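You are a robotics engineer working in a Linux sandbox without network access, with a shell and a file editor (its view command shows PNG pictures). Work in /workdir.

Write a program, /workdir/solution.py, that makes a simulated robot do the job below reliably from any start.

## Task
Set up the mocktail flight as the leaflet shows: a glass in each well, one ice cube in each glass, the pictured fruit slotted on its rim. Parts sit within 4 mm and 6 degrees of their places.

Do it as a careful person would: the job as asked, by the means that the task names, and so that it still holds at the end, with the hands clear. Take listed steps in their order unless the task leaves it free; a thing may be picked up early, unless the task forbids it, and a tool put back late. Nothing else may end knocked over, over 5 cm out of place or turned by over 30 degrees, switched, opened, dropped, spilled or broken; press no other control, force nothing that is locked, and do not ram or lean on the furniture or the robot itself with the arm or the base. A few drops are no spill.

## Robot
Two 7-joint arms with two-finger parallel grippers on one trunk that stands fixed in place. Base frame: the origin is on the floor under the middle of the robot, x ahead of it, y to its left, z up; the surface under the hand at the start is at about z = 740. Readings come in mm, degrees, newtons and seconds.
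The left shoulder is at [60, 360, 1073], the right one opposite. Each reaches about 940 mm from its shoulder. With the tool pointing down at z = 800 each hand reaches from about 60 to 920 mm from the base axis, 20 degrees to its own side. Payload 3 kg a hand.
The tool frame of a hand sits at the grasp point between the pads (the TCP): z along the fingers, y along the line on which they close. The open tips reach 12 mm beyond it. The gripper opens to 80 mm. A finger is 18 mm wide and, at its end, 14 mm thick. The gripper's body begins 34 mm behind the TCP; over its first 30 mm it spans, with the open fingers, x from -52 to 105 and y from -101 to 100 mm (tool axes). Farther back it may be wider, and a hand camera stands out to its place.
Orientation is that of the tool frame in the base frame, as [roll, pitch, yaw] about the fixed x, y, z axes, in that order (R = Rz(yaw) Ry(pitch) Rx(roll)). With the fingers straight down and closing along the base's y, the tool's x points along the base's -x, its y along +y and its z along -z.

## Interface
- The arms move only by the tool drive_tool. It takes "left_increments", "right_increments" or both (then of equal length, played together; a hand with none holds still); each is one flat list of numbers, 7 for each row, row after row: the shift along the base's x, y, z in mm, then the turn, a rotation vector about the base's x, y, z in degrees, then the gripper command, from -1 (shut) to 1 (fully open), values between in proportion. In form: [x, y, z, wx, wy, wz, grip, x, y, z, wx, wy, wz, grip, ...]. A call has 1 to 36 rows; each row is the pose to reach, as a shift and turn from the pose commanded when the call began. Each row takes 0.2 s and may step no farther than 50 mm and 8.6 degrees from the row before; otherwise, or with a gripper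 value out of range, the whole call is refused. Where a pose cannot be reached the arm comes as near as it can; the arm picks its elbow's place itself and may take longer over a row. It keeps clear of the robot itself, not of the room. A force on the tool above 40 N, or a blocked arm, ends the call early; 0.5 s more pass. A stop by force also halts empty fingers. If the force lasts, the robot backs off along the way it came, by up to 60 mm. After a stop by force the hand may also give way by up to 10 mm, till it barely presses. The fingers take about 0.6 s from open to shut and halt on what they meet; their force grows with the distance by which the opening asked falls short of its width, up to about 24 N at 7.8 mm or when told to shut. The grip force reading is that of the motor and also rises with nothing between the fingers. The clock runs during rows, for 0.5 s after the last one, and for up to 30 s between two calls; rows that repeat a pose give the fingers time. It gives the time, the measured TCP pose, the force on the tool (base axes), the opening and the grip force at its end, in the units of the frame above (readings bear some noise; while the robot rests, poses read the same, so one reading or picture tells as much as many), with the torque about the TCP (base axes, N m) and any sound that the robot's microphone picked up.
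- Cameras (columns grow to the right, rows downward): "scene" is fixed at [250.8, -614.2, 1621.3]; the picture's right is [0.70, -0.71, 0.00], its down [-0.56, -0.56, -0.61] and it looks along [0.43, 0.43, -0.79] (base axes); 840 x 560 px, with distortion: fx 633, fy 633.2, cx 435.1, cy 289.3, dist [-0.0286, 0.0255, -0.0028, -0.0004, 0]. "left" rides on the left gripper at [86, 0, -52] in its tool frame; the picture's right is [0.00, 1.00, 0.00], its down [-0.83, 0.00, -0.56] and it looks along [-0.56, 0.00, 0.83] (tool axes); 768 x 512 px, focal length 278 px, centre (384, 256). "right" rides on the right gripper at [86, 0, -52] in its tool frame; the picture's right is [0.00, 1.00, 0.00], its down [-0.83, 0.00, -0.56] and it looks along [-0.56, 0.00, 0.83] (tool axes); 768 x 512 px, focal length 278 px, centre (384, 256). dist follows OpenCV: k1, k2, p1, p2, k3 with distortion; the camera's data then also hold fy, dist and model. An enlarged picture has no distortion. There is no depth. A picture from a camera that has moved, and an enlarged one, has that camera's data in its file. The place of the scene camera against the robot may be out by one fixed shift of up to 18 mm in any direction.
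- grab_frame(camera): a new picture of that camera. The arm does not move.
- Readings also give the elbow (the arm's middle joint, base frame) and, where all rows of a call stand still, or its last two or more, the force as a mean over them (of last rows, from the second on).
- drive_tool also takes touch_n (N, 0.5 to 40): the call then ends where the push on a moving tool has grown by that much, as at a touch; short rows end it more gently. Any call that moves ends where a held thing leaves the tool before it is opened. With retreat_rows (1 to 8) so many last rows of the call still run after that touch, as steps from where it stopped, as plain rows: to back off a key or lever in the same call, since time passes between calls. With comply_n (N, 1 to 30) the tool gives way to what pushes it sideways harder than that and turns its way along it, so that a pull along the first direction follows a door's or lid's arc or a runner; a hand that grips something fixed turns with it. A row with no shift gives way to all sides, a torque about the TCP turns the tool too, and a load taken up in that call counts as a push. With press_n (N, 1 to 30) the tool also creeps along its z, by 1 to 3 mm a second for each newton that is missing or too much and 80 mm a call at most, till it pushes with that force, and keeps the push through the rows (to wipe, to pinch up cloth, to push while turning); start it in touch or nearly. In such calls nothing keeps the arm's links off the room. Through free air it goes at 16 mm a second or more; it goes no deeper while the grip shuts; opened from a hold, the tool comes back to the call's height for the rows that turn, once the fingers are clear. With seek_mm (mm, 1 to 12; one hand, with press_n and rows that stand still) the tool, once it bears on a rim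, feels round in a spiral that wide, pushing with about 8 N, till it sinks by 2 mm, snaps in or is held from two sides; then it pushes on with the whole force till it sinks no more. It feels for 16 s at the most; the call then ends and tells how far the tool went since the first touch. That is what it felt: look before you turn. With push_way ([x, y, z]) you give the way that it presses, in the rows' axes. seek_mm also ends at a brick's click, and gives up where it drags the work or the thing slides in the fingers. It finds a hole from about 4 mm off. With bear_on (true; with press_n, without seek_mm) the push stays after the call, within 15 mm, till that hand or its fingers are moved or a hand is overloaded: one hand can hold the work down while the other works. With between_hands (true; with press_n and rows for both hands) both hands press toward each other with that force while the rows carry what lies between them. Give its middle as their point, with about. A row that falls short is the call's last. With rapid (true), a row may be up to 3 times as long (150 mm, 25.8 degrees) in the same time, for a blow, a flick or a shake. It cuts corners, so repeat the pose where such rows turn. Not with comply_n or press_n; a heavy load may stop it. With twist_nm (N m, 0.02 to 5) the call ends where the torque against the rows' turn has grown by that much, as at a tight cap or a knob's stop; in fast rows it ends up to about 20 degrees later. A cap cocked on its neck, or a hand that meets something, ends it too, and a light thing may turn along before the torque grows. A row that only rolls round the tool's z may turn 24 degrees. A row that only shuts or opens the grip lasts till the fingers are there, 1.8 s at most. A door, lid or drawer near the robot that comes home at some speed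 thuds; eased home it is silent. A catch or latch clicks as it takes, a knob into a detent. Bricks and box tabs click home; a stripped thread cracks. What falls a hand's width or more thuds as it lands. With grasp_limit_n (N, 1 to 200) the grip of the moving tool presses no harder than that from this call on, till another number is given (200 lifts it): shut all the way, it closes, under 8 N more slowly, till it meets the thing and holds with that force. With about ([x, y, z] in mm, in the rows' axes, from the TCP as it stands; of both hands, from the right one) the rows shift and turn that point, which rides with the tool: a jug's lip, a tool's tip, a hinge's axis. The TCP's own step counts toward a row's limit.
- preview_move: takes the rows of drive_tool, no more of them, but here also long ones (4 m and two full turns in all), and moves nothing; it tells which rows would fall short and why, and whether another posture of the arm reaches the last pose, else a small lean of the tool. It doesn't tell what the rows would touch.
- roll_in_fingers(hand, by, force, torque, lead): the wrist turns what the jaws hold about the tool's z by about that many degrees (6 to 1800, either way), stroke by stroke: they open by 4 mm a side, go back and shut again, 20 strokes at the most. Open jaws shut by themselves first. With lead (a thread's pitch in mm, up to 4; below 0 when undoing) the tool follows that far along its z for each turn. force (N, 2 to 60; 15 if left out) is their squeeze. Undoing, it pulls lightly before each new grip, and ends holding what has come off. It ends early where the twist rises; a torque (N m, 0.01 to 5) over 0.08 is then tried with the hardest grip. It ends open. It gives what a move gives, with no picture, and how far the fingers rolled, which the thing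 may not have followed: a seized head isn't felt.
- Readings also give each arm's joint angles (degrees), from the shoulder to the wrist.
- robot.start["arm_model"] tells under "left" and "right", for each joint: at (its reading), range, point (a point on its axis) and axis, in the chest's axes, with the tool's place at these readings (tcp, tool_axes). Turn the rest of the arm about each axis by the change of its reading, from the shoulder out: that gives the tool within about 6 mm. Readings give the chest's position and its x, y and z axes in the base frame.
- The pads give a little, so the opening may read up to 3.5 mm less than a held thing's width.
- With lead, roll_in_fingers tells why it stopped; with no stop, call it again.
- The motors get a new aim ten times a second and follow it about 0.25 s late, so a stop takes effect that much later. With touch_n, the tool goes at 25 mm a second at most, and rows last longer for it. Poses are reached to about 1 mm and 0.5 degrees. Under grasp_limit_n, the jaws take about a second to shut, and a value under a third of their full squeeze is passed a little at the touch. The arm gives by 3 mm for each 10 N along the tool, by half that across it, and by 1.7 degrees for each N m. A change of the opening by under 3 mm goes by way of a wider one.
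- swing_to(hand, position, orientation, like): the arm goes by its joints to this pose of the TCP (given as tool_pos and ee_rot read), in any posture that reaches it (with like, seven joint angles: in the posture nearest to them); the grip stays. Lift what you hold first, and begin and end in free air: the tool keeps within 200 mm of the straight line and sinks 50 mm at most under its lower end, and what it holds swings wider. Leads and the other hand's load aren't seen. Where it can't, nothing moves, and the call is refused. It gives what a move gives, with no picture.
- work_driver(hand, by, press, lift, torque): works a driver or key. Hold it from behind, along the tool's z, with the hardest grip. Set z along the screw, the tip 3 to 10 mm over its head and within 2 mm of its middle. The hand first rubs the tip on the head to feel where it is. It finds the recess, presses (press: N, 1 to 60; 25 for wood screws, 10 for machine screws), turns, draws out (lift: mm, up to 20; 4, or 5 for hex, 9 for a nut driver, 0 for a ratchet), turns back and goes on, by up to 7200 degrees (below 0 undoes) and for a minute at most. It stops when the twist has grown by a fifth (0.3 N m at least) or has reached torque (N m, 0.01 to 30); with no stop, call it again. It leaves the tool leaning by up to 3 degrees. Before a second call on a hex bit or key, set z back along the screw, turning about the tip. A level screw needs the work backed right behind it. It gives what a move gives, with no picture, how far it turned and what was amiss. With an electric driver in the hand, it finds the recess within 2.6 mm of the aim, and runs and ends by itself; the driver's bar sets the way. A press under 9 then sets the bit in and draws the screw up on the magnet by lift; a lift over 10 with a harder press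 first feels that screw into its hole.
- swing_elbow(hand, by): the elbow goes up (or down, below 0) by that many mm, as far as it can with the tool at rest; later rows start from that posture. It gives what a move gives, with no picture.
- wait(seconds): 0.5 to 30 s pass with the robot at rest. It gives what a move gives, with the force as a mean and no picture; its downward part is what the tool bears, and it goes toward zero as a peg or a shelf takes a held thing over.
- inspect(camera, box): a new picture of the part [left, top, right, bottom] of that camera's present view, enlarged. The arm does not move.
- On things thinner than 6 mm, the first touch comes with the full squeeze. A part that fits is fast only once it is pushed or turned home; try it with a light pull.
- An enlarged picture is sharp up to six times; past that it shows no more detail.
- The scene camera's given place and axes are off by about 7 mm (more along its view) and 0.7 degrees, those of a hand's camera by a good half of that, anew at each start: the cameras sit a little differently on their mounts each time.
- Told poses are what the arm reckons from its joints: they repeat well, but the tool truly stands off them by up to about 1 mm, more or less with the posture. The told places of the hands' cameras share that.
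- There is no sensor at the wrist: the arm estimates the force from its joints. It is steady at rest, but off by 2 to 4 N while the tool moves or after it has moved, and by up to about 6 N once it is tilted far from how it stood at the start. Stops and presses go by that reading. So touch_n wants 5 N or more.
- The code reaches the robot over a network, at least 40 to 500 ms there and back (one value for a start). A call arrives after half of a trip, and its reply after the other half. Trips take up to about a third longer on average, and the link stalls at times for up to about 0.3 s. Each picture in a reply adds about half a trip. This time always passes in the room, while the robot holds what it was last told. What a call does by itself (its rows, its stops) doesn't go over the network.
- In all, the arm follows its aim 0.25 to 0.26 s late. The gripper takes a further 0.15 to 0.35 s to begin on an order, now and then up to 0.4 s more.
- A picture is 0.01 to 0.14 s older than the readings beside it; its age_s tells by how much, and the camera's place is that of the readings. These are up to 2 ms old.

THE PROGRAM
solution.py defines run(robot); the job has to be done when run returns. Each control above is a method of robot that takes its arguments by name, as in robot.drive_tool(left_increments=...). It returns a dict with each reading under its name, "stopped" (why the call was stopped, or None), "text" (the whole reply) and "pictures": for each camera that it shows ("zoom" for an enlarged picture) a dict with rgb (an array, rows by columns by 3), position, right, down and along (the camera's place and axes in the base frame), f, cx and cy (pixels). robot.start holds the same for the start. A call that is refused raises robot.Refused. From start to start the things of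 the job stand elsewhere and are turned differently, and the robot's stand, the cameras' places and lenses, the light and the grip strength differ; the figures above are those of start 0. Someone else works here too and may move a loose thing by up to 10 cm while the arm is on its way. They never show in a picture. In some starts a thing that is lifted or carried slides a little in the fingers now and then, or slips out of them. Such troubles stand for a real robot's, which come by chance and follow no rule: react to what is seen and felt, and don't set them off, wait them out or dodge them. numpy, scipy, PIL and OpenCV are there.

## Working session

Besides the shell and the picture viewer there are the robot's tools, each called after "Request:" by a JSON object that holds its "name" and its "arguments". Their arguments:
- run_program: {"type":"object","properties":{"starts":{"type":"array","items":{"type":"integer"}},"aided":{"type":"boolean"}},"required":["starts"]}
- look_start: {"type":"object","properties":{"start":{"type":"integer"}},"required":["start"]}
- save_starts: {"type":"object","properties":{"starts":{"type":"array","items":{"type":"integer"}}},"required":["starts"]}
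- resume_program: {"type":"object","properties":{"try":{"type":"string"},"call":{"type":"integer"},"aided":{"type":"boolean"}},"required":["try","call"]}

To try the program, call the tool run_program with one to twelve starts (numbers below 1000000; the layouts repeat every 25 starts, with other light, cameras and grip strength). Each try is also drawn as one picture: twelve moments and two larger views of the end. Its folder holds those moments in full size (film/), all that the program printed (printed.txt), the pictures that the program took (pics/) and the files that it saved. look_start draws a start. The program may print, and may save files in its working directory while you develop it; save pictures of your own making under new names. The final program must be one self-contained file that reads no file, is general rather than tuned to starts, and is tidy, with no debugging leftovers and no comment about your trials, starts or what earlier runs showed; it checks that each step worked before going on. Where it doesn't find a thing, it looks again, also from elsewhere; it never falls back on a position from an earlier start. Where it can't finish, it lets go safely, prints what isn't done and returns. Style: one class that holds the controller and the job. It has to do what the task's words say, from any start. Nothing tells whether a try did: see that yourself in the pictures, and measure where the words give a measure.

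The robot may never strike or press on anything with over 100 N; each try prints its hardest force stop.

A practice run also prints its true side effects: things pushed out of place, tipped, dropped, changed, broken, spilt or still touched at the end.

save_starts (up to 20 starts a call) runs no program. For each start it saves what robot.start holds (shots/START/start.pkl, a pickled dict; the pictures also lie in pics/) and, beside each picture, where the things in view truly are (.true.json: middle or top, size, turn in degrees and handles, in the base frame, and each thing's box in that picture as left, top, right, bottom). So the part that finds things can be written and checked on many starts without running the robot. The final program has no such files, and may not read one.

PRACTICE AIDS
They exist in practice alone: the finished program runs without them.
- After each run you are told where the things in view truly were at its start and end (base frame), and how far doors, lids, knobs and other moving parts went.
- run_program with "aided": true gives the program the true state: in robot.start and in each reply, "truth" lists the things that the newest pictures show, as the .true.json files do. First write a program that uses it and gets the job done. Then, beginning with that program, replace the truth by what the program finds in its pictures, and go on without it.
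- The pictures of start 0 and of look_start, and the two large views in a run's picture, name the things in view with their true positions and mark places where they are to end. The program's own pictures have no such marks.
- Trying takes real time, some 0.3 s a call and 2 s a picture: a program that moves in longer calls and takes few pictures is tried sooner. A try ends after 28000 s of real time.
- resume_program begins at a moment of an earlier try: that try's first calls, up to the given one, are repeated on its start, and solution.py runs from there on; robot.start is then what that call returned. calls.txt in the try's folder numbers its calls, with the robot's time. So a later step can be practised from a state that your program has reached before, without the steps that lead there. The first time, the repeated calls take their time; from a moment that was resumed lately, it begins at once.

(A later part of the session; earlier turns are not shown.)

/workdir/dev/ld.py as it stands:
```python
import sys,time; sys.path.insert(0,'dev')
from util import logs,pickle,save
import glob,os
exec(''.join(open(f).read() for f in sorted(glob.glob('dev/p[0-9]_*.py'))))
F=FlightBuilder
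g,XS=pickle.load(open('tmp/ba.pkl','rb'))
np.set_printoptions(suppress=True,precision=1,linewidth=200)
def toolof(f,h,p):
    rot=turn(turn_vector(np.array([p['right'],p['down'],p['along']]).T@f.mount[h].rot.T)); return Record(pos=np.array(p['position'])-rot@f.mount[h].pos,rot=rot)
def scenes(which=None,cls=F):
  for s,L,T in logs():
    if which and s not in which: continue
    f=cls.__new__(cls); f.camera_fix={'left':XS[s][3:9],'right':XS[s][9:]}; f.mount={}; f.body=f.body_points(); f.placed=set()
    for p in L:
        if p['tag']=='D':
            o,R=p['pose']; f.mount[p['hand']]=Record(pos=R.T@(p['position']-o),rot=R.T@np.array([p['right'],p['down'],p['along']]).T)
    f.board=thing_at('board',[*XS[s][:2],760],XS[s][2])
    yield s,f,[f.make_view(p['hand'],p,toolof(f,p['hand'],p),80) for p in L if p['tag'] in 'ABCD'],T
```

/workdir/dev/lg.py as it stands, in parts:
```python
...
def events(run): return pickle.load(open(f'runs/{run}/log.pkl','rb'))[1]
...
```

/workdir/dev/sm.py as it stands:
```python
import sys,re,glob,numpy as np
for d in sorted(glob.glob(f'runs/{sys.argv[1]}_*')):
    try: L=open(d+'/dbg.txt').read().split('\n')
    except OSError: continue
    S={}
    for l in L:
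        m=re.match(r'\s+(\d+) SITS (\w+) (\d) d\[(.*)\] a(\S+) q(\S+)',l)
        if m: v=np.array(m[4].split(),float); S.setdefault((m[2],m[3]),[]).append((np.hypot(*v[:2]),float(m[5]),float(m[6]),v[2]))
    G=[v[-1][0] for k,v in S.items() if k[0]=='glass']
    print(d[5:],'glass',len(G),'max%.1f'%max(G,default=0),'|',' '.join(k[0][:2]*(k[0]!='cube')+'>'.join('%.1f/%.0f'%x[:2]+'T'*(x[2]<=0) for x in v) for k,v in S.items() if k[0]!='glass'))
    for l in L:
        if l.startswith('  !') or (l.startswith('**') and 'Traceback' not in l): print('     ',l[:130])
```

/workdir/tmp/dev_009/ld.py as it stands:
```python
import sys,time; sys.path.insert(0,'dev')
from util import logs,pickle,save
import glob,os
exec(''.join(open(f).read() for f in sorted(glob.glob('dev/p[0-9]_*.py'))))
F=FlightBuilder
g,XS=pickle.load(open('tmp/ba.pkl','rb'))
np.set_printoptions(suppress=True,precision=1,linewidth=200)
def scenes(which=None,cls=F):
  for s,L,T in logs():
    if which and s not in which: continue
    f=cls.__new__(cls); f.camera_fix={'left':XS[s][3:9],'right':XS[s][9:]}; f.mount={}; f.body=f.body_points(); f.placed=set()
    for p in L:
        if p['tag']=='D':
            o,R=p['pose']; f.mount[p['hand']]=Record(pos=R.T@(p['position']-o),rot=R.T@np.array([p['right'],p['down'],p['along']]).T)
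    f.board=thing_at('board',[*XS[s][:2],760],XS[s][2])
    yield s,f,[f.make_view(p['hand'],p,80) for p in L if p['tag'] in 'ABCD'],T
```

Request:
{"name": "run_program", "arguments": {"starts": [15,16,17,18,19,20,21,22,23,24]}}

```text
start 15: the program ran to its end; ended at 1139 s after 536 calls; force stops 0; side effects: none; picture: runs/028_start15/film.png
truly, at the start (base frame, mm): flight board middle [863.0, 29.0, 750.0], turned -88.0 degrees; tasting glass middle [635.0, 260.0, 777.0], turned 133.0 degrees; small ice cube middle [839.0, -393.0, 750.0], turned 163.0 degrees; lime wheel middle [702.0, -123.0, 785.0], turned -98.0 degrees; tasting glass middle [715.0, 106.0, 777.0], turned -21.0 degrees; small ice cube middle [769.0, -612.0, 750.0], turned 45.0 degrees; watermelon wedge middle [631.0, -113.0, 782.0], turned -98.0 degrees; tasting glass middle [738.0, 305.0, 777.0], turned 5.0 degrees; small ice cube middle [934.0, -369.0, 750.0], turned -92.0 degrees; lemon wheel middle [679.0, -291.0, 785.0], turned -98.0 degrees; tasting glass middle [725.0, 226.0, 777.0], turned -139.0 degrees; small ice cube middle [732.0, -477.0, 754.0], turned 143.0 degrees; kiwi slice middle [619.0, -197.0, 785.0], turned -98.0 degrees; tasting glass middle [704.0, 15.0, 777.0], turned 8.0 degrees; small ice cube middle [781.0, -332.0, 750.0], turned 20.0 degrees; orange wheel middle [608.0, -282.0, 785.0], turned -98.0 degrees
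truly, at the end (base frame, mm): flight board middle [850.0, 28.0, 750.0], turned -90.0 degrees; tasting glass middle [869.0, -141.0, 789.0], turned 91.0 degrees; small ice cube middle [868.0, 123.0, 773.0], turned -177.0 degrees; lime wheel middle [870.0, 186.0, 824.0], turned -88.0 degrees; tasting glass middle [870.0, -55.0, 789.0], turned -37.0 degrees; small ice cube middle [868.0, 209.0, 773.0], turned 90.0 degrees; watermelon wedge middle [868.0, 100.0, 821.0], turned -90.0 degrees; tasting glass middle [868.0, 123.0, 789.0], turned -46.0 degrees; small ice cube middle [870.0, -141.0, 773.0], turned -90.0 degrees; lemon wheel middle [869.0, 10.0, 824.0], turned -89.0 degrees; tasting glass middle [868.0, 210.0, 789.0], turned -139.0 degrees; small ice cube middle [871.0, -229.0, 773.0], turned -179.0 degrees; kiwi slice middle [870.0, -78.0, 824.0], turned -90.0 degrees; tasting glass middle [870.0, -229.0, 789.0], turned -16.0 degrees; small ice cube middle [870.0, -54.0, 773.0], turned 1.0 degrees; orange wheel middle [872.0, -165.0, 824.0], turned -89.0 degrees
glass for well 4: the glass is not where it was
The flight is set up.

start 16: the program ran to its end; ended at 1437 s after 676 calls; force stops 0; side effects: none; picture: runs/028_start16/film.png
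truly, at the start (base frame, mm): flight board middle [842.0, 47.0, 750.0], turned -82.0 degrees; tasting glass middle [571.0, 502.0, 777.0], turned 122.0 degrees; small ice cube middle [542.0, -271.0, 750.0], turned 162.0 degrees; lime wheel middle [671.0, -105.0, 785.0], turned -90.0 degrees; tasting glass middle [677.0, 108.0, 777.0], turned -133.0 degrees; small ice cube middle [781.0, -365.0, 750.0], turned 123.0 degrees; watermelon wedge middle [599.0, -105.0, 782.0], turned -90.0 degrees; tasting glass middle [590.0, 267.0, 777.0], turned -27.0 degrees; small ice cube middle [891.0, -394.0, 750.0], turned 177.0 degrees; lemon wheel middle [671.0, -275.0, 785.0], turned -90.0 degrees; tasting glass middle [577.0, 102.0, 777.0], turned -8.0 degrees; small ice cube middle [683.0, -445.0, 754.0], turned -70.0 degrees; kiwi slice middle [599.0, -190.0, 785.0], turned -90.0 degrees; tasting glass middle [804.0, 458.0, 777.0], turned 125.0 degrees; small ice cube middle [559.0, -539.0, 750.0], turned -105.0 degrees; orange wheel middle [599.0, -275.0, 785.0], turned -90.0 degrees
truly, at the end (base frame, mm): flight board middle [842.0, 47.0, 750.0], turned -82.0 degrees; tasting glass middle [847.0, 145.0, 789.0], turned 68.0 degrees; small ice cube middle [849.0, 147.0, 773.0], turned -169.0 degrees; lime wheel middle [671.0, -105.0, 785.0], turned -90.0 degrees; tasting glass middle [884.0, -119.0, 789.0], turned -133.0 degrees; small ice cube middle [884.0, -118.0, 773.0], turned -172.0 degrees; watermelon wedge middle [851.0, 121.0, 821.0], turned -81.0 degrees; tasting glass middle [871.0, -30.0, 789.0], turned -81.0 degrees; small ice cube middle [870.0, -29.0, 773.0], turned 98.0 degrees; lemon wheel middle [864.0, 34.0, 824.0], turned -80.0 degrees; tasting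 glass middle [896.0, -206.0, 789.0], turned -20.0 degrees; small ice cube middle [683.0, -445.0, 754.0], turned -70.0 degrees; kiwi slice middle [876.0, -54.0, 824.0], turned -81.0 degrees; tasting glass middle [805.0, 550.0, 766.0], turned -180.0 degrees; small ice cube middle [897.0, -206.0, 773.0], turned -81.0 degrees; orange wheel middle [890.0, -143.0, 824.0], turned -80.0 degrees
glass for well 2: the glass slipped out of the fingers
glass for well 1: none is to be seen
glass for well 1: none is to be seen
glass for well 1: none is to be seen
glass for well 1: none is to be seen
Not done: glass for well 1, cube for well 1, lime for well 1.

start 17: the program ran to its end; ended at 1019 s after 569 calls; force stops 0; side effects: none; picture: runs/028_start17/film.png
truly, at the start (base frame, mm): flight board middle [860.0, -14.0, 750.0], turned 94.0 degrees; tasting glass middle [622.0, 185.0, 777.0], turned 75.0 degrees; small ice cube middle [814.0, -634.0, 750.0], turned -17.0 degrees; lime wheel middle [703.0, -211.0, 785.0], turned -86.0 degrees; tasting glass middle [605.0, 23.0, 777.0], turned 62.0 degrees; small ice cube middle [831.0, -383.0, 750.0], turned 85.0 degrees; watermelon wedge middle [631.0, -216.0, 782.0], turned -86.0 degrees; tasting glass middle [551.0, 284.0, 777.0], turned 174.0 degrees; small ice cube middle [624.0, -467.0, 754.0], turned 163.0 degrees; lemon wheel middle [716.0, -380.0, 785.0], turned -86.0 degrees; tasting glass middle [726.0, 78.0, 777.0], turned 156.0 degrees; small ice cube middle [874.0, -449.0, 750.0], turned 74.0 degrees; kiwi slice middle [638.0, -301.0, 785.0], turned -86.0 degrees; tasting glass middle [541.0, -211.0, 777.0], turned -10.0 degrees; small ice cube middle [780.0, -546.0, 750.0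], turned 170.0 degrees; orange wheel middle [644.0, -386.0, 785.0], turned -86.0 degrees
truly, at the end (base frame, mm): flight board middle [860.0, -14.0, 750.0], turned 94.0 degrees; tasting glass middle [841.0, -21.0, 789.0], turned 54.0 degrees; tasting glass middle [855.0, -198.0, 789.0], turned 39.0 degrees; watermelon wedge middle [844.0, -87.0, 821.0], turned -84.0 degrees; tasting glass middle [834.0, 66.0, 789.0], turned 128.0 degrees; lemon wheel middle [840.0, 3.0, 824.0], turned -86.0 degrees; tasting glass middle [847.0, -110.0, 789.0], turned 146.0 degrees; kiwi slice middle [833.0, 90.0, 824.0], turned -86.0 degrees; tasting glass middle [827.0, 155.0, 789.0], turned 22.0 degrees; small ice cube middle [827.0, 154.0, 773.0], turned -176.0 degrees; orange wheel middle [827.0, 178.0, 824.0], turned -86.0 degrees; tasting glass middle [820.0, 243.0, 789.0], turned 45.0 degrees; small ice cube middle [820.0, 242.0, 773.0], turned 4.0 degrees; pineapple wedge middle [819.0, 266.0, 821.0], turned -86.0 degrees; ice plate middle [650.0, -505.0, 746.0], turned 0.0 degrees; garnish holder middle [674.0, -298.0, 764.0], turned -86.0 degrees
glass for well 2: the glass slipped out of the fingers
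The flight is set up.

start 18: the program ran to its end; ended at 821 s after 410 calls; force stops 0; side effects: none; picture: runs/028_start18/film.png
truly, at the start (base frame, mm): flight board middle [838.0, -102.0, 750.0], turned -93.0 degrees; tasting glass middle [584.0, 239.0, 777.0], turned -164.0 degrees; small ice cube middle [811.0, -515.0, 750.0], turned -136.0 degrees; lime wheel middle [671.0, -206.0, 785.0], turned -90.0 degrees; tasting glass middle [707.0, 167.0, 777.0], turned -33.0 degrees; small ice cube middle [551.0, -137.0, 750.0], turned -137.0 degrees; watermelon wedge middle [599.0, -205.0, 782.0], turned -90.0 degrees; tasting glass middle [644.0, 15.0, 777.0], turned -75.0 degrees; small ice cube middle [526.0, -417.0, 750.0], turned 113.0 degrees; lemon wheel middle [671.0, -376.0, 785.0], turned -90.0 degrees; tasting glass middle [660.0, -85.0, 777.0], turned -46.0 degrees; small ice cube middle [728.0, -629.0, 750.0], turned -36.0 degrees; kiwi slice middle [599.0, -290.0, 785.0], turned -90.0 degrees; tasting glass middle [540.0, 34.0, 777.0], turned 110.0 degrees; small ice cube middle [624.0, -548.0, 754.0], turned 132.0 degrees; orange wheel middle [599.0, -375.0, 785.0], turned -90.0 degrees
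truly, at the end (base frame, mm): flight board middle [838.0, -102.0, 750.0], turned -93.0 degrees; tasting glass middle [861.0, -10.0, 789.0], turned -158.0 degrees; lime wheel middle [866.0, 55.0, 824.0], turned -90.0 degrees; tasting glass middle [848.0, -273.0, 789.0], turned -63.0 degrees; small ice cube middle [865.0, 79.0, 773.0], turned -93.0 degrees; watermelon wedge middle [860.0, -33.0, 821.0], turned -92.0 degrees; tasting glass middle [843.0, -360.0, 789.0], turned -112.0 degrees; lemon wheel middle [857.0, -121.0, 824.0], turned -91.0 degrees; tasting glass middle [856.0, -97.0, 789.0], turned -52.0 degrees; kiwi slice middle [852.0, -209.0, 824.0], turned -92.0 degrees; tasting glass middle [852.0, -185.0, 789.0], turned 86.0 degrees; small ice cube middle [848.0, -272.0, 773.0], turned 178.0 degrees; orange wheel middle [850.0, -297.0, 824.0], turned -93.0 degrees; tasting glass middle [866.0, 80.0, 789.0], turned 168.0 degrees; small ice cube middle [844.0, -360.0, 773.0], turned -3.0 degrees; pineapple wedge middle [842.0, -384.0, 821.0], turned -93.0 degrees
The flight is set up.

start 19: the program ran to its end; ended at 497 s after 194 calls; force stops 0; side effects: none; picture: runs/028_start19/film.png
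truly, at the start (base frame, mm): flight board middle [890.0, 106.0, 750.0], turned -93.0 degrees; tasting glass middle [766.0, 256.0, 777.0], turned 95.0 degrees; small ice cube middle [901.0, -339.0, 750.0], turned 93.0 degrees; lime wheel middle [770.0, -21.0, 785.0], turned -97.0 degrees; tasting glass middle [722.0, 385.0, 777.0], turned -26.0 degrees; small ice cube middle [875.0, -405.0, 750.0], turned -118.0 degrees; watermelon wedge middle [699.0, -11.0, 782.0], turned -97.0 degrees; tasting glass middle [640.0, 471.0, 777.0], turned -175.0 degrees; small ice cube middle [611.0, -170.0, 750.0], turned 165.0 degrees; lemon wheel middle [748.0, -189.0, 785.0], turned -97.0 degrees; tasting glass middle [677.0, 119.0, 777.0], turned -44.0 degrees; small ice cube middle [742.0, -432.0, 750.0], turned -45.0 degrees; kiwi slice middle [687.0, -96.0, 785.0], turned -97.0 degrees; tasting glass middle [676.0, 258.0, 777.0], turned 132.0 degrees; small ice cube middle [591.0, -246.0, 750.0], turned 57.0 degrees; orange wheel middle [676.0, -180.0, 785.0], turned -97.0 degrees
truly, at the end (base frame, mm): flight board middle [890.0, 106.0, 750.0], turned -93.0 degrees; tasting glass middle [766.0, 256.0, 777.0], turned 95.0 degrees; small ice cube middle [901.0, -339.0, 750.0], turned 93.0 degrees; lime wheel middle [770.0, -21.0, 785.0], turned -97.0 degrees; tasting glass middle [722.0, 385.0, 777.0], turned -26.0 degrees; small ice cube middle [875.0, -405.0, 750.0], turned -118.0 degrees; watermelon wedge middle [699.0, -11.0, 782.0], turned -97.0 degrees; tasting glass middle [640.0, 471.0, 777.0], turned -175.0 degrees; small ice cube middle [611.0, -170.0, 750.0], turned 165.0 degrees; lemon wheel middle [748.0, -189.0, 785.0], turned -97.0 degrees; tasting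 glass middle [677.0, 119.0, 777.0], turned -44.0 degrees; small ice cube middle [742.0, -432.0, 750.0], turned -45.0 degrees; kiwi slice middle [687.0, -96.0, 785.0], turned -97.0 degrees; tasting glass middle [676.0, 258.0, 777.0], turned 132.0 degrees; small ice cube middle [591.0, -246.0, 750.0], turned 57.0 degrees; orange wheel middle [676.0, -180.0, 785.0], turned -97.0 degrees
board: no hand has room and reach for it
board: no hand has room and reach for it
board: no hand has room and reach for it
board: no hand has room and reach for it
glass for well 6: no hand has room and reach for it
glass for well 6: no hand has room and reach for it
glass for well 6: no hand has room and reach for it
glass for well 6: no hand has room and reach for it
Traceback (most recent call last):
  File "solution.py", line 1626, in run
    f.build()
    ~~~~~~~^^
  File "solution.py", line 1517, in build
    self.attempt(f"{kind} for well {index + 1}", self.serve, kind, index)
    ~~~~~~~~~~~~^^^^^^^^^^^^^^^^^^^^^^^^^^^^^^^^^^^^^^^^^^^^^^^^^^^^^^^^^
  File "solution.py", line 1411, in attempt
    self.recover()
    ~~~~~~~~~~~~^^
  File "solution.py", line 1616, in recover
    if s.troubles > s.CAP: raise KeyError("too many troubles")
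                           ^^^^^^^^^^^^^^^^^^^^^^^^^^^^^^^^^^^
KeyError: 'too many troubles'

start 20: the program ran to its end; ended at 921 s after 511 calls; force stops 0; side effects: none; picture: runs/028_start20/film.png
truly, at the start (base frame, mm): flight board middle [831.0, 12.0, 750.0], turned -91.0 degrees; tasting glass middle [704.0, 9.0, 777.0], turned -67.0 degrees; small ice cube middle [932.0, -366.0, 750.0], turned -173.0 degrees; lime wheel middle [670.0, -156.0, 785.0], turned -92.0 degrees; tasting glass middle [577.0, 44.0, 777.0], turned -129.0 degrees; small ice cube middle [670.0, -590.0, 750.0], turned 11.0 degrees; watermelon wedge middle [598.0, -153.0, 782.0], turned -92.0 degrees; tasting glass middle [668.0, 169.0, 777.0], turned -134.0 degrees; small ice cube middle [754.0, -345.0, 750.0], turned 44.0 degrees; lemon wheel middle [663.0, -326.0, 785.0], turned -92.0 degrees; tasting glass middle [810.0, 417.0, 777.0], turned -40.0 degrees; small ice cube middle [788.0, -448.0, 750.0], turned 94.0 degrees; kiwi slice middle [595.0, -238.0, 785.0], turned -92.0 degrees; tasting glass middle [623.0, 296.0, 777.0], turned 50.0 degrees; small ice cube middle [625.0, -642.0, 750.0], turned 167.0 degrees; orange wheel middle [592.0, -323.0, 785.0], turned -92.0 degrees
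truly, at the end (base frame, mm): flight board middle [831.0, 12.0, 750.0], turned -91.0 degrees; tasting glass middle [843.0, -244.0, 789.0], turned -85.0 degrees; small ice cube middle [843.0, -244.0, 773.0], turned 179.0 degrees; lime wheel middle [856.0, 170.0, 824.0], turned -91.0 degrees; tasting glass middle [845.0, -158.0, 789.0], turned -153.0 degrees; watermelon wedge middle [852.0, 81.0, 821.0], turned -90.0 degrees; tasting glass middle [847.0, -70.0, 789.0], turned -152.0 degrees; small ice cube middle [846.0, -160.0, 773.0], turned 178.0 degrees; tasting glass middle [849.0, 20.0, 789.0], turned -58.0 degrees; tasting glass middle [852.0, 105.0, 789.0], turned 45.0 degrees; orange wheel middle [847.0, -182.0, 824.0], turned -88.0 degrees; tasting glass middle [855.0, 194.0, 789.0], turned 0.0 degrees; pineapple wedge middle [843.0, -268.0, 821.0], turned -89.0 degrees; ice plate middle [650.0, -455.0, 746.0], turned 0.0 degrees; garnish holder middle [631.0, -240.0, 764.0], turned -92.0 degrees
The flight is set up.

start 21: the program ran to its end; ended at 395 s after 214 calls; force stops 0; side effects: none; picture: runs/028_start21/film.png
truly, at the start (base frame, mm): flight board middle [866.0, 85.0, 750.0], turned 91.0 degrees; tasting glass middle [656.0, 122.0, 777.0], turned 144.0 degrees; small ice cube middle [615.0, -355.0, 754.0], turned -102.0 degrees; lime wheel middle [663.0, -18.0, 785.0], turned -98.0 degrees; tasting glass middle [630.0, 374.0, 777.0], turned -167.0 degrees; small ice cube middle [720.0, -295.0, 754.0], turned 90.0 degrees; watermelon wedge middle [592.0, -8.0, 782.0], turned -98.0 degrees; tasting glass middle [612.0, 232.0, 777.0], turned -106.0 degrees; small ice cube middle [710.0, -527.0, 750.0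], turned 19.0 degrees; lemon wheel middle [639.0, -187.0, 785.0], turned -98.0 degrees; tasting glass middle [734.0, 7.0, 777.0], turned 3.0 degrees; small ice cube middle [526.0, -272.0, 750.0], turned 129.0 degrees; kiwi slice middle [580.0, -92.0, 785.0], turned -98.0 degrees; tasting glass middle [734.0, 534.0, 777.0], turned -83.0 degrees; small ice cube middle [793.0, -420.0, 750.0], turned 39.0 degrees; orange wheel middle [568.0, -177.0, 785.0], turned -98.0 degrees
truly, at the end (base frame, mm): flight board middle [866.0, 85.0, 750.0], turned 91.0 degrees; tasting glass middle [849.0, -98.0, 789.0], turned 126.0 degrees; small ice cube middle [615.0, -355.0, 754.0], turned -102.0 degrees; lime wheel middle [663.0, -18.0, 785.0], turned -98.0 degrees; tasting glass middle [847.0, 79.0, 789.0], turned 168.0 degrees; small ice cube middle [720.0, -295.0, 754.0], turned 90.0 degrees; watermelon wedge middle [592.0, -8.0, 782.0], turned -98.0 degrees; small ice cube middle [710.0, -527.0, 750.0], turned 19.0 degrees; lemon wheel middle [639.0, -187.0, 785.0], turned -98.0 degrees; tasting glass middle [848.0, -10.0, 789.0], turned 38.0 degrees; small ice cube middle [526.0, -272.0, 750.0], turned 129.0 degrees; kiwi slice middle [580.0, -92.0, 785.0], turned -98.0 degrees; small ice cube middle [793.0, -420.0, 750.0], turned 39.0 degrees; orange wheel middle [568.0, -177.0, 785.0], turned -98.0 degrees; small ice cube middle [788.0, -272.0, 750.0], turned 72.0 degrees; pineapple wedge middle [651.0, -103.0, 782.0], turned -98.0 degrees
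cube for well 6: the left hand did not get there (out of reach)
cube for well 6: the left hand did not get there (out of reach)
cube for well 6: the left hand did not get there (out of reach)
cube for well 6: the left hand did not get there (out of reach)
cube for well 5: the left hand did not get there (out of reach)
cube for well 5: the left hand did not get there (out of reach)
cube for well 5: the left hand did not get there (out of reach)
cube for well 5: the left hand did not get there (out of reach)
Traceback (most recent call last):
  File "solution.py", line 1626, in run
    f.build()
    ~~~~~~~^^
  File "solution.py", line 1517, in build
    self.attempt(f"{kind} for well {index + 1}", self.serve, kind, index)
    ~~~~~~~~~~~~^^^^^^^^^^^^^^^^^^^^^^^^^^^^^^^^^^^^^^^^^^^^^^^^^^^^^^^^^
  File "solution.py", line 1411, in attempt
    self.recover()
    ~~~~~~~~~~~~^^
  File "solution.py", line 1616, in recover
    if s.troubles > s.CAP: raise KeyError("too many troubles")
                           ^^^^^^^^^^^^^^^^^^^^^^^^^^^^^^^^^^^
KeyError: 'too many troubles'

start 22: the program ran to its end; ended at 1455 s after 672 calls; force stops 0; side effects: none; picture: runs/028_start22/film.png
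truly, at the start (base frame, mm): flight board middle [862.0, -75.0, 750.0], turned -92.0 degrees; tasting glass middle [622.0, 407.0, 777.0], turned -60.0 degrees; small ice cube middle [733.0, -298.0, 750.0], turned -85.0 degrees; lime wheel middle [671.0, -205.0, 785.0], turned -90.0 degrees; tasting glass middle [743.0, 362.0, 777.0], turned 44.0 degrees; small ice cube middle [739.0, -169.0, 750.0], turned -161.0 degrees; watermelon wedge middle [599.0, -205.0, 782.0], turned -90.0 degrees; tasting glass middle [656.0, -85.0, 777.0], turned 165.0 degrees; small ice cube middle [544.0, -372.0, 750.0], turned -76.0 degrees; lemon wheel middle [671.0, -375.0, 785.0], turned -90.0 degrees; tasting glass middle [531.0, 303.0, 777.0], turned 108.0 degrees; small ice cube middle [762.0, -407.0, 750.0], turned 99.0 degrees; kiwi slice middle [599.0, -290.0, 785.0], turned -90.0 degrees; tasting glass middle [682.0, 106.0, 777.0], turned -19.0 degrees; small ice cube middle [851.0, -492.0, 750.0], turned 76.0 degrees; orange wheel middle [599.0, -375.0, 785.0], turned -90.0 degrees
truly, at the end (base frame, mm): flight board middle [844.0, -75.0, 750.0], turned -93.0 degrees; tasting glass middle [871.0, 107.0, 789.0], turned -86.0 degrees; tasting glass middle [867.0, 19.0, 789.0], turned 21.0 degrees; tasting glass middle [858.0, -158.0, 789.0], turned 153.0 degrees; small ice cube middle [855.0, -246.0, 773.0], turned 90.0 degrees; kiwi slice middle [858.0, -181.0, 824.0], turned -92.0 degrees; tasting glass middle [855.0, -246.0, 789.0], turned -47.0 degrees; orange wheel middle [855.0, -270.0, 824.0], turned -93.0 degrees; tasting glass middle [851.0, -334.0, 789.0], turned -44.0 degrees; small ice cube middle [851.0, -334.0, 773.0], turned 177.0 degrees; pineapple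 wedge middle [850.0, -358.0, 821.0], turned -93.0 degrees; ice plate middle [650.0, -505.0, 746.0], turned 0.0 degrees; garnish holder middle [635.0, -290.0, 764.0], turned -90.0 degrees
glass for well 5: the glass slipped out of the fingers
glass for well 3: the glass slipped out of the fingers
glass for well 2: the glass slipped out of the fingers
The flight is set up.

start 23: the program ran to its end; ended at 1102 s after 547 calls; force stops 0; side effects: none; picture: runs/028_start23/film.png
truly, at the start (base frame, mm): flight board middle [858.0, 149.0, 750.0], turned -91.0 degrees; tasting glass middle [705.0, 481.0, 777.0], turned 49.0 degrees; small ice cube middle [658.0, -461.0, 750.0], turned -22.0 degrees; lime wheel middle [678.0, -7.0, 785.0], turned -85.0 degrees; tasting glass middle [592.0, 156.0, 777.0], turned -37.0 degrees; small ice cube middle [755.0, -294.0, 750.0], turned -69.0 degrees; watermelon wedge middle [606.0, -13.0, 782.0], turned -85.0 degrees; tasting glass middle [705.0, 366.0, 777.0], turned -170.0 degrees; small ice cube middle [534.0, -205.0, 750.0], turned -175.0 degrees; lemon wheel middle [693.0, -176.0, 785.0], turned -85.0 degrees; tasting glass middle [675.0, 126.0, 777.0], turned -171.0 degrees; small ice cube middle [726.0, -421.0, 750.0], turned -59.0 degrees; kiwi slice middle [614.0, -98.0, 785.0], turned -85.0 degrees; tasting glass middle [613.0, 519.0, 777.0], turned -118.0 degrees; small ice cube middle [525.0, -337.0, 750.0], turned -17.0 degrees; orange wheel middle [622.0, -183.0, 785.0], turned -85.0 degrees
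truly, at the end (base frame, mm): flight board middle [858.0, 149.0, 750.0], turned -91.0 degrees; tasting glass middle [876.0, 156.0, 789.0], turned 24.0 degrees; small ice cube middle [877.0, 156.0, 773.0], turned 179.0 degrees; lime wheel middle [881.0, 308.0, 824.0], turned -90.0 degrees; tasting glass middle [869.0, -108.0, 789.0], turned -56.0 degrees; small ice cube middle [869.0, -108.0, 773.0], turned -92.0 degrees; watermelon wedge middle [879.0, 220.0, 821.0], turned -91.0 degrees; tasting glass middle [878.0, 244.0, 789.0], turned 178.0 degrees; small ice cube middle [880.0, 332.0, 773.0], turned 179.0 degrees; lemon wheel middle [877.0, 132.0, 824.0], turned -89.0 degrees; tasting glass middle [873.0, -20.0, 789.0], turned -150.0 degrees; small ice cube middle [875.0, 68.0, 773.0], turned -1.0 degrees; kiwi slice middle [875.0, 44.0, 824.0], turned -91.0 degrees; tasting glass middle [880.0, 332.0, 789.0], turned -136.0 degrees; small ice cube middle [879.0, 244.0, 773.0], turned -2.0 degrees; orange wheel middle [874.0, -44.0, 824.0], turned -91.0 degrees
glass for well 5: it does not go down into its place
The flight is set up.

start 24: the program ran to its end; ended at 951 s after 531 calls; force stops 0; side effects: none; picture: runs/028_start24/film.png
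truly, at the start (base frame, mm): flight board middle [844.0, 60.0, 750.0], turned -97.0 degrees; tasting glass middle [581.0, 175.0, 777.0], turned 32.0 degrees; small ice cube middle [915.0, -388.0, 750.0], turned 40.0 degrees; lime wheel middle [698.0, -67.0, 785.0], turned -90.0 degrees; tasting glass middle [621.0, 474.0, 777.0], turned -63.0 degrees; small ice cube middle [553.0, -147.0, 750.0], turned 40.0 degrees; watermelon wedge middle [626.0, -67.0, 782.0], turned -90.0 degrees; tasting glass middle [694.0, 346.0, 777.0], turned 107.0 degrees; small ice cube middle [609.0, -474.0, 750.0], turned 63.0 degrees; lemon wheel middle [698.0, -237.0, 785.0], turned -90.0 degrees; tasting glass middle [657.0, 53.0, 777.0], turned -95.0 degrees; small ice cube middle [821.0, -372.0, 750.0], turned -151.0 degrees; kiwi slice middle [626.0, -152.0, 785.0], turned -90.0 degrees; tasting glass middle [689.0, 206.0, 777.0], turned -12.0 degrees; small ice cube middle [603.0, -366.0, 754.0], turned 10.0 degrees; orange wheel middle [626.0, -237.0, 785.0], turned -90.0 degrees
truly, at the end (base frame, mm): flight board middle [844.0, 60.0, 750.0], turned -97.0 degrees; tasting glass middle [832.0, -198.0, 789.0], turned -5.0 degrees; small ice cube middle [843.0, -111.0, 773.0], turned 82.0 degrees; lime wheel middle [883.0, 214.0, 824.0], turned -97.0 degrees; tasting glass middle [884.0, 238.0, 789.0], turned -81.0 degrees; small ice cube middle [833.0, -198.0, 773.0], turned -7.0 degrees; watermelon wedge middle [871.0, 129.0, 821.0], turned -97.0 degrees; tasting glass middle [862.0, 64.0, 789.0], turned 101.0 degrees; lemon wheel middle [859.0, 40.0, 824.0], turned -96.0 degrees; tasting glass middle [843.0, -111.0, 789.0], turned -113.0 degrees; kiwi slice middle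 [850.0, -48.0, 824.0], turned -97.0 degrees; tasting glass middle [852.0, -24.0, 789.0], turned -12.0 degrees; orange wheel middle [842.0, -135.0, 824.0], turned -95.0 degrees; tasting glass middle [873.0, 153.0, 789.0], turned 45.0 degrees; small ice cube middle [885.0, 237.0, 773.0], turned 83.0 degrees; pineapple wedge middle [830.0, -222.0, 821.0], turned -97.0 degrees
cube for well 1: the cube slipped out of the fingers
The flight is set up.
```

View /workdir/runs/028_start19/film.png

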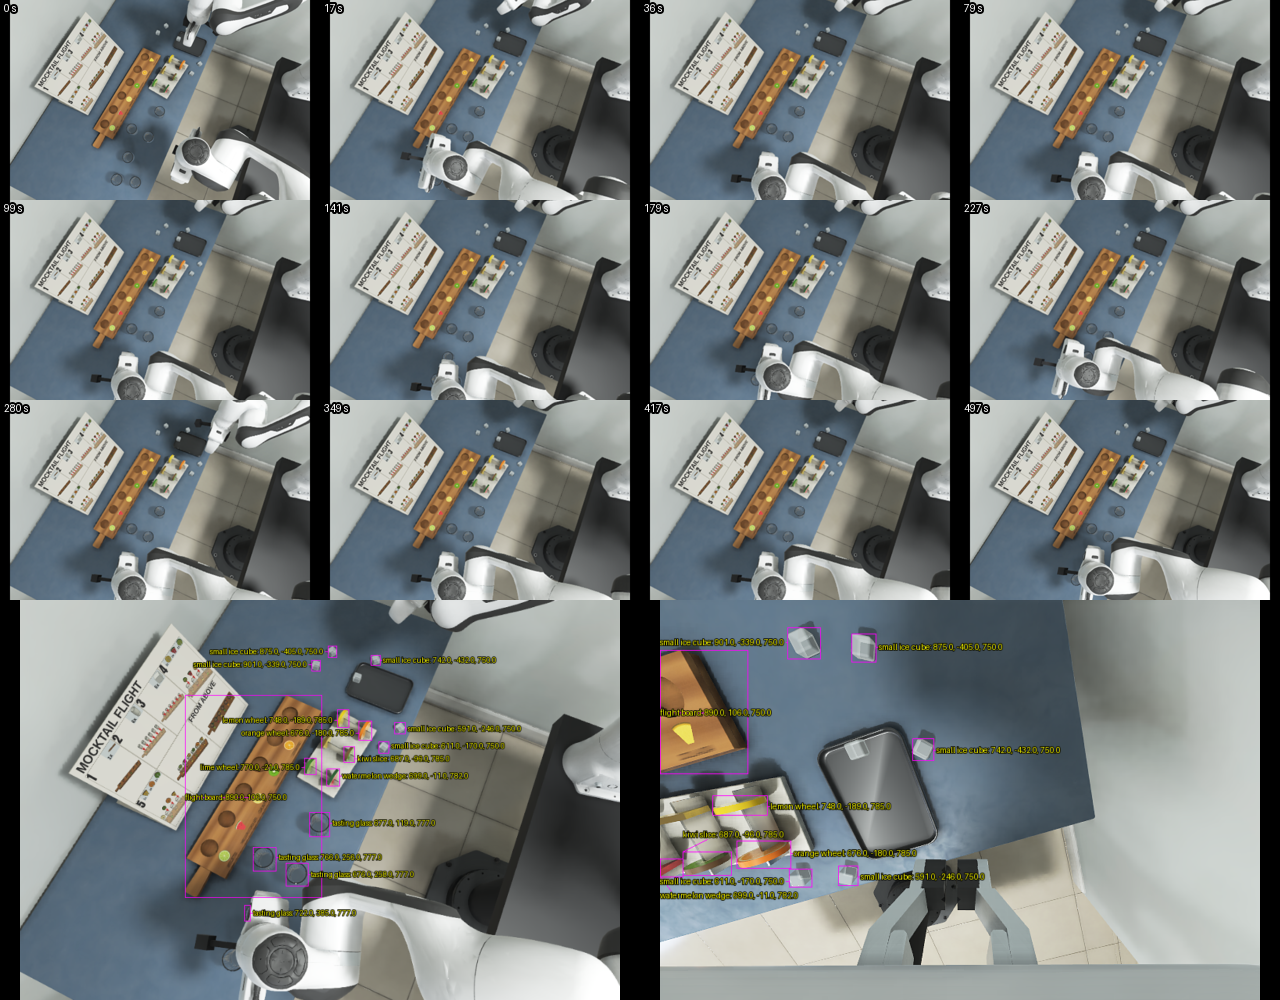

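```bash
cd /workdir; python3 dev/sm.py 028 2>&1 | cut -c1-230 | uniq | head -70; grep -v "check_board\|load_shown" runs/028_start21/dbg.txt | tail -42 | head -22 | cut -c1-200; python3 - <<'E'
exec(open('dev/lg.py').read())
for run,ns in (('028_start21',range(136,156)),):
    for n,h,kw,o in events(run):
        if n in ns: print(n,h,o[h+'_tool_pos'],o[h+'_ee_rot'],o[h+'_joint angles'],o['stopped'])
E
```

```text
028_start15 glass 6 max1.3 | 0.3/0 0.2/0 1.1/-0 0.7/0 0.5/0 0.7/-0 wa0.4/0>0.3/0 le0.6/-1>0.6/-1 li1.5/-1>1.5/-1 or2.5/-0>2.5/-0 ki0.3/0>0.1/0 pi0.5/-1>0.5/-1
      ** glass for well 4: the glass is not where it was
        !244 right [839.8, -393.6, 761.9] w21.8 stopped in row 3 (right hand): the held thing left the tool; the commanded pose is now t
      ** The flight is set up.
028_start16 glass 5 max1.0 | 2.6/-2 3.0/-34T>2.6/1T 3.4/-43>1.1/-43>0.9/-0 0.6/0 0.9/-0 wa0.9/-0>0.9/-0 le1.6/-2>1.6/-2 or1.9/-2>1.9/-2 ki1.5/-0>1.4/-0 pi0.6/-0>0.6/-0
        !109 left [807.8, 433.6, 911.5] w21.7 stopped in row 8 (left hand): the held thing left the tool; the commanded pose is now the 
      ** glass for well 2: the glass slipped out of the fingers
      ** glass for well 1: none is to be seen
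      ** Not done: glass for well 1, cube for well 1, lime for well 1.
028_start17 glass 6 max1.4 | 0.3/0 0.5/0 0.5/-0 1.8/-9>1.6/0 0.4/0 0.9/0 wa0.9/-2>0.7/-2 li1.7/1>1.7/1 le1.5/-0>1.4/-0 ki0.7/0>0.8/0 or1.7/-0>1.8/-0 pi0.3/0>0.3/0
        !54 right [771.2, 8.6, 912.0] w37.8 stopped in row 10 (right hand): the held thing left the tool; the commanded pose is now the 
      ** glass for well 2: the glass slipped out of the fingers
        !447 right [637.7, -301.4, 793.0] w42.5 stopped in row 3 (right hand): the held thing left the tool; the commanded pose is now t
        !448 right [637.7, -301.4, 793.0] w39.5 stopped in row 2 (right hand): the held thing left the tool; the commanded pose is now t
      ** The flight is set up.
028_start18 glass 6 max0.9 | 0.2/-0 0.4/-0 0.3/0 1.0/0 0.5/-1 0.7/-0 wa0.4/-0>0.5/-0 le1.7/-2>1.7/-2 li1.5/-2>1.6/-2 or2.7/0>2.7/0 ki0.9/-0>0.9/-0 pi0.2/-0>5.0/0
      ** The flight is set up.
028_start19 glass 0 max0.0 | 
      ** board: no hand has room and reach for it
      ** glass for well 6: no hand has room and reach for it
028_start20 glass 6 max1.6 | 0.2/-0 3.7/-1>0.1/-1 3.8/1>0.4/2 2.1/2 2.1/0 0.2/-0 wa0.5/-0>0.5/-1 le0.7/-2>0.6/-2 li2.6/-0>2.6/-0 or2.4/-3>2.4/-4 ki0.8/-1>0.6/-1 pi0.9/-2>2.5/-2
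      ** The flight is set up.
028_start21 glass 6 max1.3 | 
      ** cube for well 6: the left hand did not get there (out of reach)
      ** cube for well 5: the left hand did not get there (out of reach)
028_start22 glass 6 max1.3 | 3.5/-8>1.4/-12>1.4/-0 0.4/-0 2.0/-0 0.5/-0 4.3/-2>0.5/-2 0.5/0 wa0.6/-0>1.2/0 le1.6/-2>2.1/-2 li2.7/-0>0.2/-0>0.2/-0 or1.9/1>1.9/1 ki0.9/-0>0.8/-0 pi0.4/0>0.4/0
        !81 right [681.6, 106.9, 847.8] w33.8 stopped in row 5 (right hand): the held thing left the tool; the commanded pose is now the
      ** glass for well 5: the glass slipped out of the fingers
        !159 right [530.7, 303.1, 847.5] w36.7 stopped in row 5 (right hand): the held thing left the tool; the commanded pose is now th
      ** glass for well 3: the glass slipped out of the fingers
        !217 left [744.4, 361.6, 850.0] w34.2 stopped in row 5 (left hand): the held thing left the tool; the commanded pose is now the 
      ** glass for well 2: the glass slipped out of the fingers
      ** The flight is set up.
028_start23 glass 6 max1.6 | 0.6/0 0.5/0 1.0/0 0.9/-0 3.6/0>0.8/0 0.4/0 wa1.2/-0>1.2/-0 li1.2/-1>1.3/-1 le1.8/-2>1.9/-2 ki0.6/0>0.7/-0 or1.3/-0>1.4/-0 pi1.2/-0>1.4/-0
      ** glass for well 5: it does not go down into its place
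      ** The flight is set up.
028_start24 glass 6 max1.6 | 2.1/0 0.5/0 1.1/0 1.3/0 0.4/0 0.8/0 wa0.4/0>0.4/0 li1.5/0>1.5/0 le2.9/0>0.6/-0>0.6/-0 or1.9/-1>1.9/-2 ki0.1/0>0.2/0 pi0.6/0>0.5/0
        !146 left [540.2, -293.6, 796.1] w12.9 stopped in row 5 (left hand): the held thing left the tool; the commanded pose is now the
      ** cube for well 1: the cube slipped out of the fingers
      ** The flight is set up.
  116 let go at [842.4 342.1 823.6] F[-0.4, -0.4, 0.8] stop True w51.9 q[ -19.   55.   21.   88.  -31.   13. -173.]
  120 inspect_place glass q0.90 s1.00 [841.9 342.3 828.6] y1.0 l0.0 moved[0.  0.7 1.4]
  120 SITS glass 5 d[0.  0.7 1.4] a0.0 q0.90
120 t232 PICK_UP glass [612. 232. 815.] left h-24 t29 rise-4 c0.0
  122 spot glass q0.99 s1.00 [612.5 231.1 816.3] y-0.3 l0.0 moved[ 0.8 -0.4  1.3]
  w51.7 q[   7.   31.   -4.  134.  -44.  -16. -154.]
  135 let go at [843.5 253.2 824.2] F[-0.3, -1.2, 0.8] stop True w51.7 q[  -6.   54.   14.   84.  -42.   18. -142.]
  139 inspect_place glass q0.86 s1.00 [842.3 253.1 828.4] y1.0 l0.0 moved[-1.  -0.2  1.1]
  139 SITS glass 4 d[-1.  -0.2  1.1] a0.0 q0.86
139 t262 PICK_UP cube [ 525. -273.  750.] left h38 t18 rise9 c2.5
  w47.7 q[ 50.  59.  11.  60. -31.  66. -75.]
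** cube for well 6: the left hand did not get there (out of reach)
166 SURVEY board[864. 122.] y91 q0.83 glass0 cube6 fruit6 placed6 rack1 tray1 leaf1
166 t308 PICK_UP cube [ 526. -272.  750.] left h38 t18 rise9 c2.6
  168 spot cube q1.00 s1.00 [ 525.6 -272.8  751.4] y-51.2 l0.0 moved[-0.  -0.6  1.4]
  168 spot cube q0.86 s1.00 [ 526.4 -272.1  753.4] y38.6 l90.0 moved[0.8 0.1 3.4]
  170 spot cube q1.00 s1.00 [ 526.  -272.5  750.9] y-51.2 l0.0 moved[ 0.4  0.3 -0.5]
  170 spot cube q1.00 s1.00 [ 526.8 -271.8  752.8] y-141.7 l90.0 moved[1.2 1.  1.4]
  w21.8 q[ 54.  76.   8.  42. -28.  67. -73.]
** cube for well 6: the left hand did not get there (out of reach)
  184 let go at [ 525.7 -273.   760.5] F[-0.9, -1.6, 0.3] stop False w21.8 q[ 54.  76.   8.  42. -28.  67. -73.]
** cube for well 6: the left hand did not get there (out of reach)
136 left [843.5, 253.2, 824.2] [-180.0, -28.9, 0.1] [-5.5, 54.3, 14.4, 83.8, -41.9, 17.5, -142.5] None
137 left [842.9, 253.6, 855.4] [-180.0, -28.9, 0.1] [-6.9, 50.7, 16.3, 85.8, -40.9, 19.6, -143.8] None
138 left [801.6, 253.4, 861.9] [-179.9, -34.0, 0.6] [-0.6, 42.8, 5.7, 98.4, -49.5, 7.4, -129.4] None
140 left [536.0, -251.4, 856.3] [-179.9, -18.6, 35.8] [49.5, 58.9, 11.2, 59.7, -31.1, 65.9, -74.8] None
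142 right [679.6, -459.7, 969.6] [-179.9, -18.3, -17.8] [0.1, 13.9, -9.1, 122.7, -1.6, 25.4, -169.3] None
143 left [536.3, -251.0, 856.3] [-180.0, -18.6, 35.8] [49.4, 58.8, 11.2, 60.0, -31.2, 65.6, -74.8] None
144 left [536.3, -251.0, 856.3] [-180.0, -18.6, 35.8] [49.4, 58.8, 11.2, 60.0, -31.2, 65.6, -74.8] None
145 left [680.0, 459.4, 970.5] [179.7, -18.0, 18.3] [-15.3, 13.9, 6.3, 122.3, -8.8, 26.4, -163.9] None
146 right [756.4, -396.5, 970.2] [-179.8, -34.2, -14.1] [9.4, 23.2, -13.7, 116.6, -11.7, 7.4, -156.4] None
148 right [746.7, -96.3, 969.4] [179.8, -34.1, 8.0] [28.1, 28.5, -8.5, 106.9, -18.0, 12.3, -149.7] None
150 right [636.3, -115.8, 969.6] [-179.9, -20.1, 10.1] [24.7, 13.3, -1.7, 123.9, -10.1, 23.5, -158.4] None
152 right [576.9, -236.1, 970.1] [-180.0, -6.3, 0.2] [17.3, 2.4, -3.6, 133.6, -2.2, 37.9, -164.7] None
154 right [666.9, -436.1, 969.9] [179.8, -17.9, -17.9] [5.6, 11.8, -12.5, 125.7, -2.7, 25.3, -166.0] None
```

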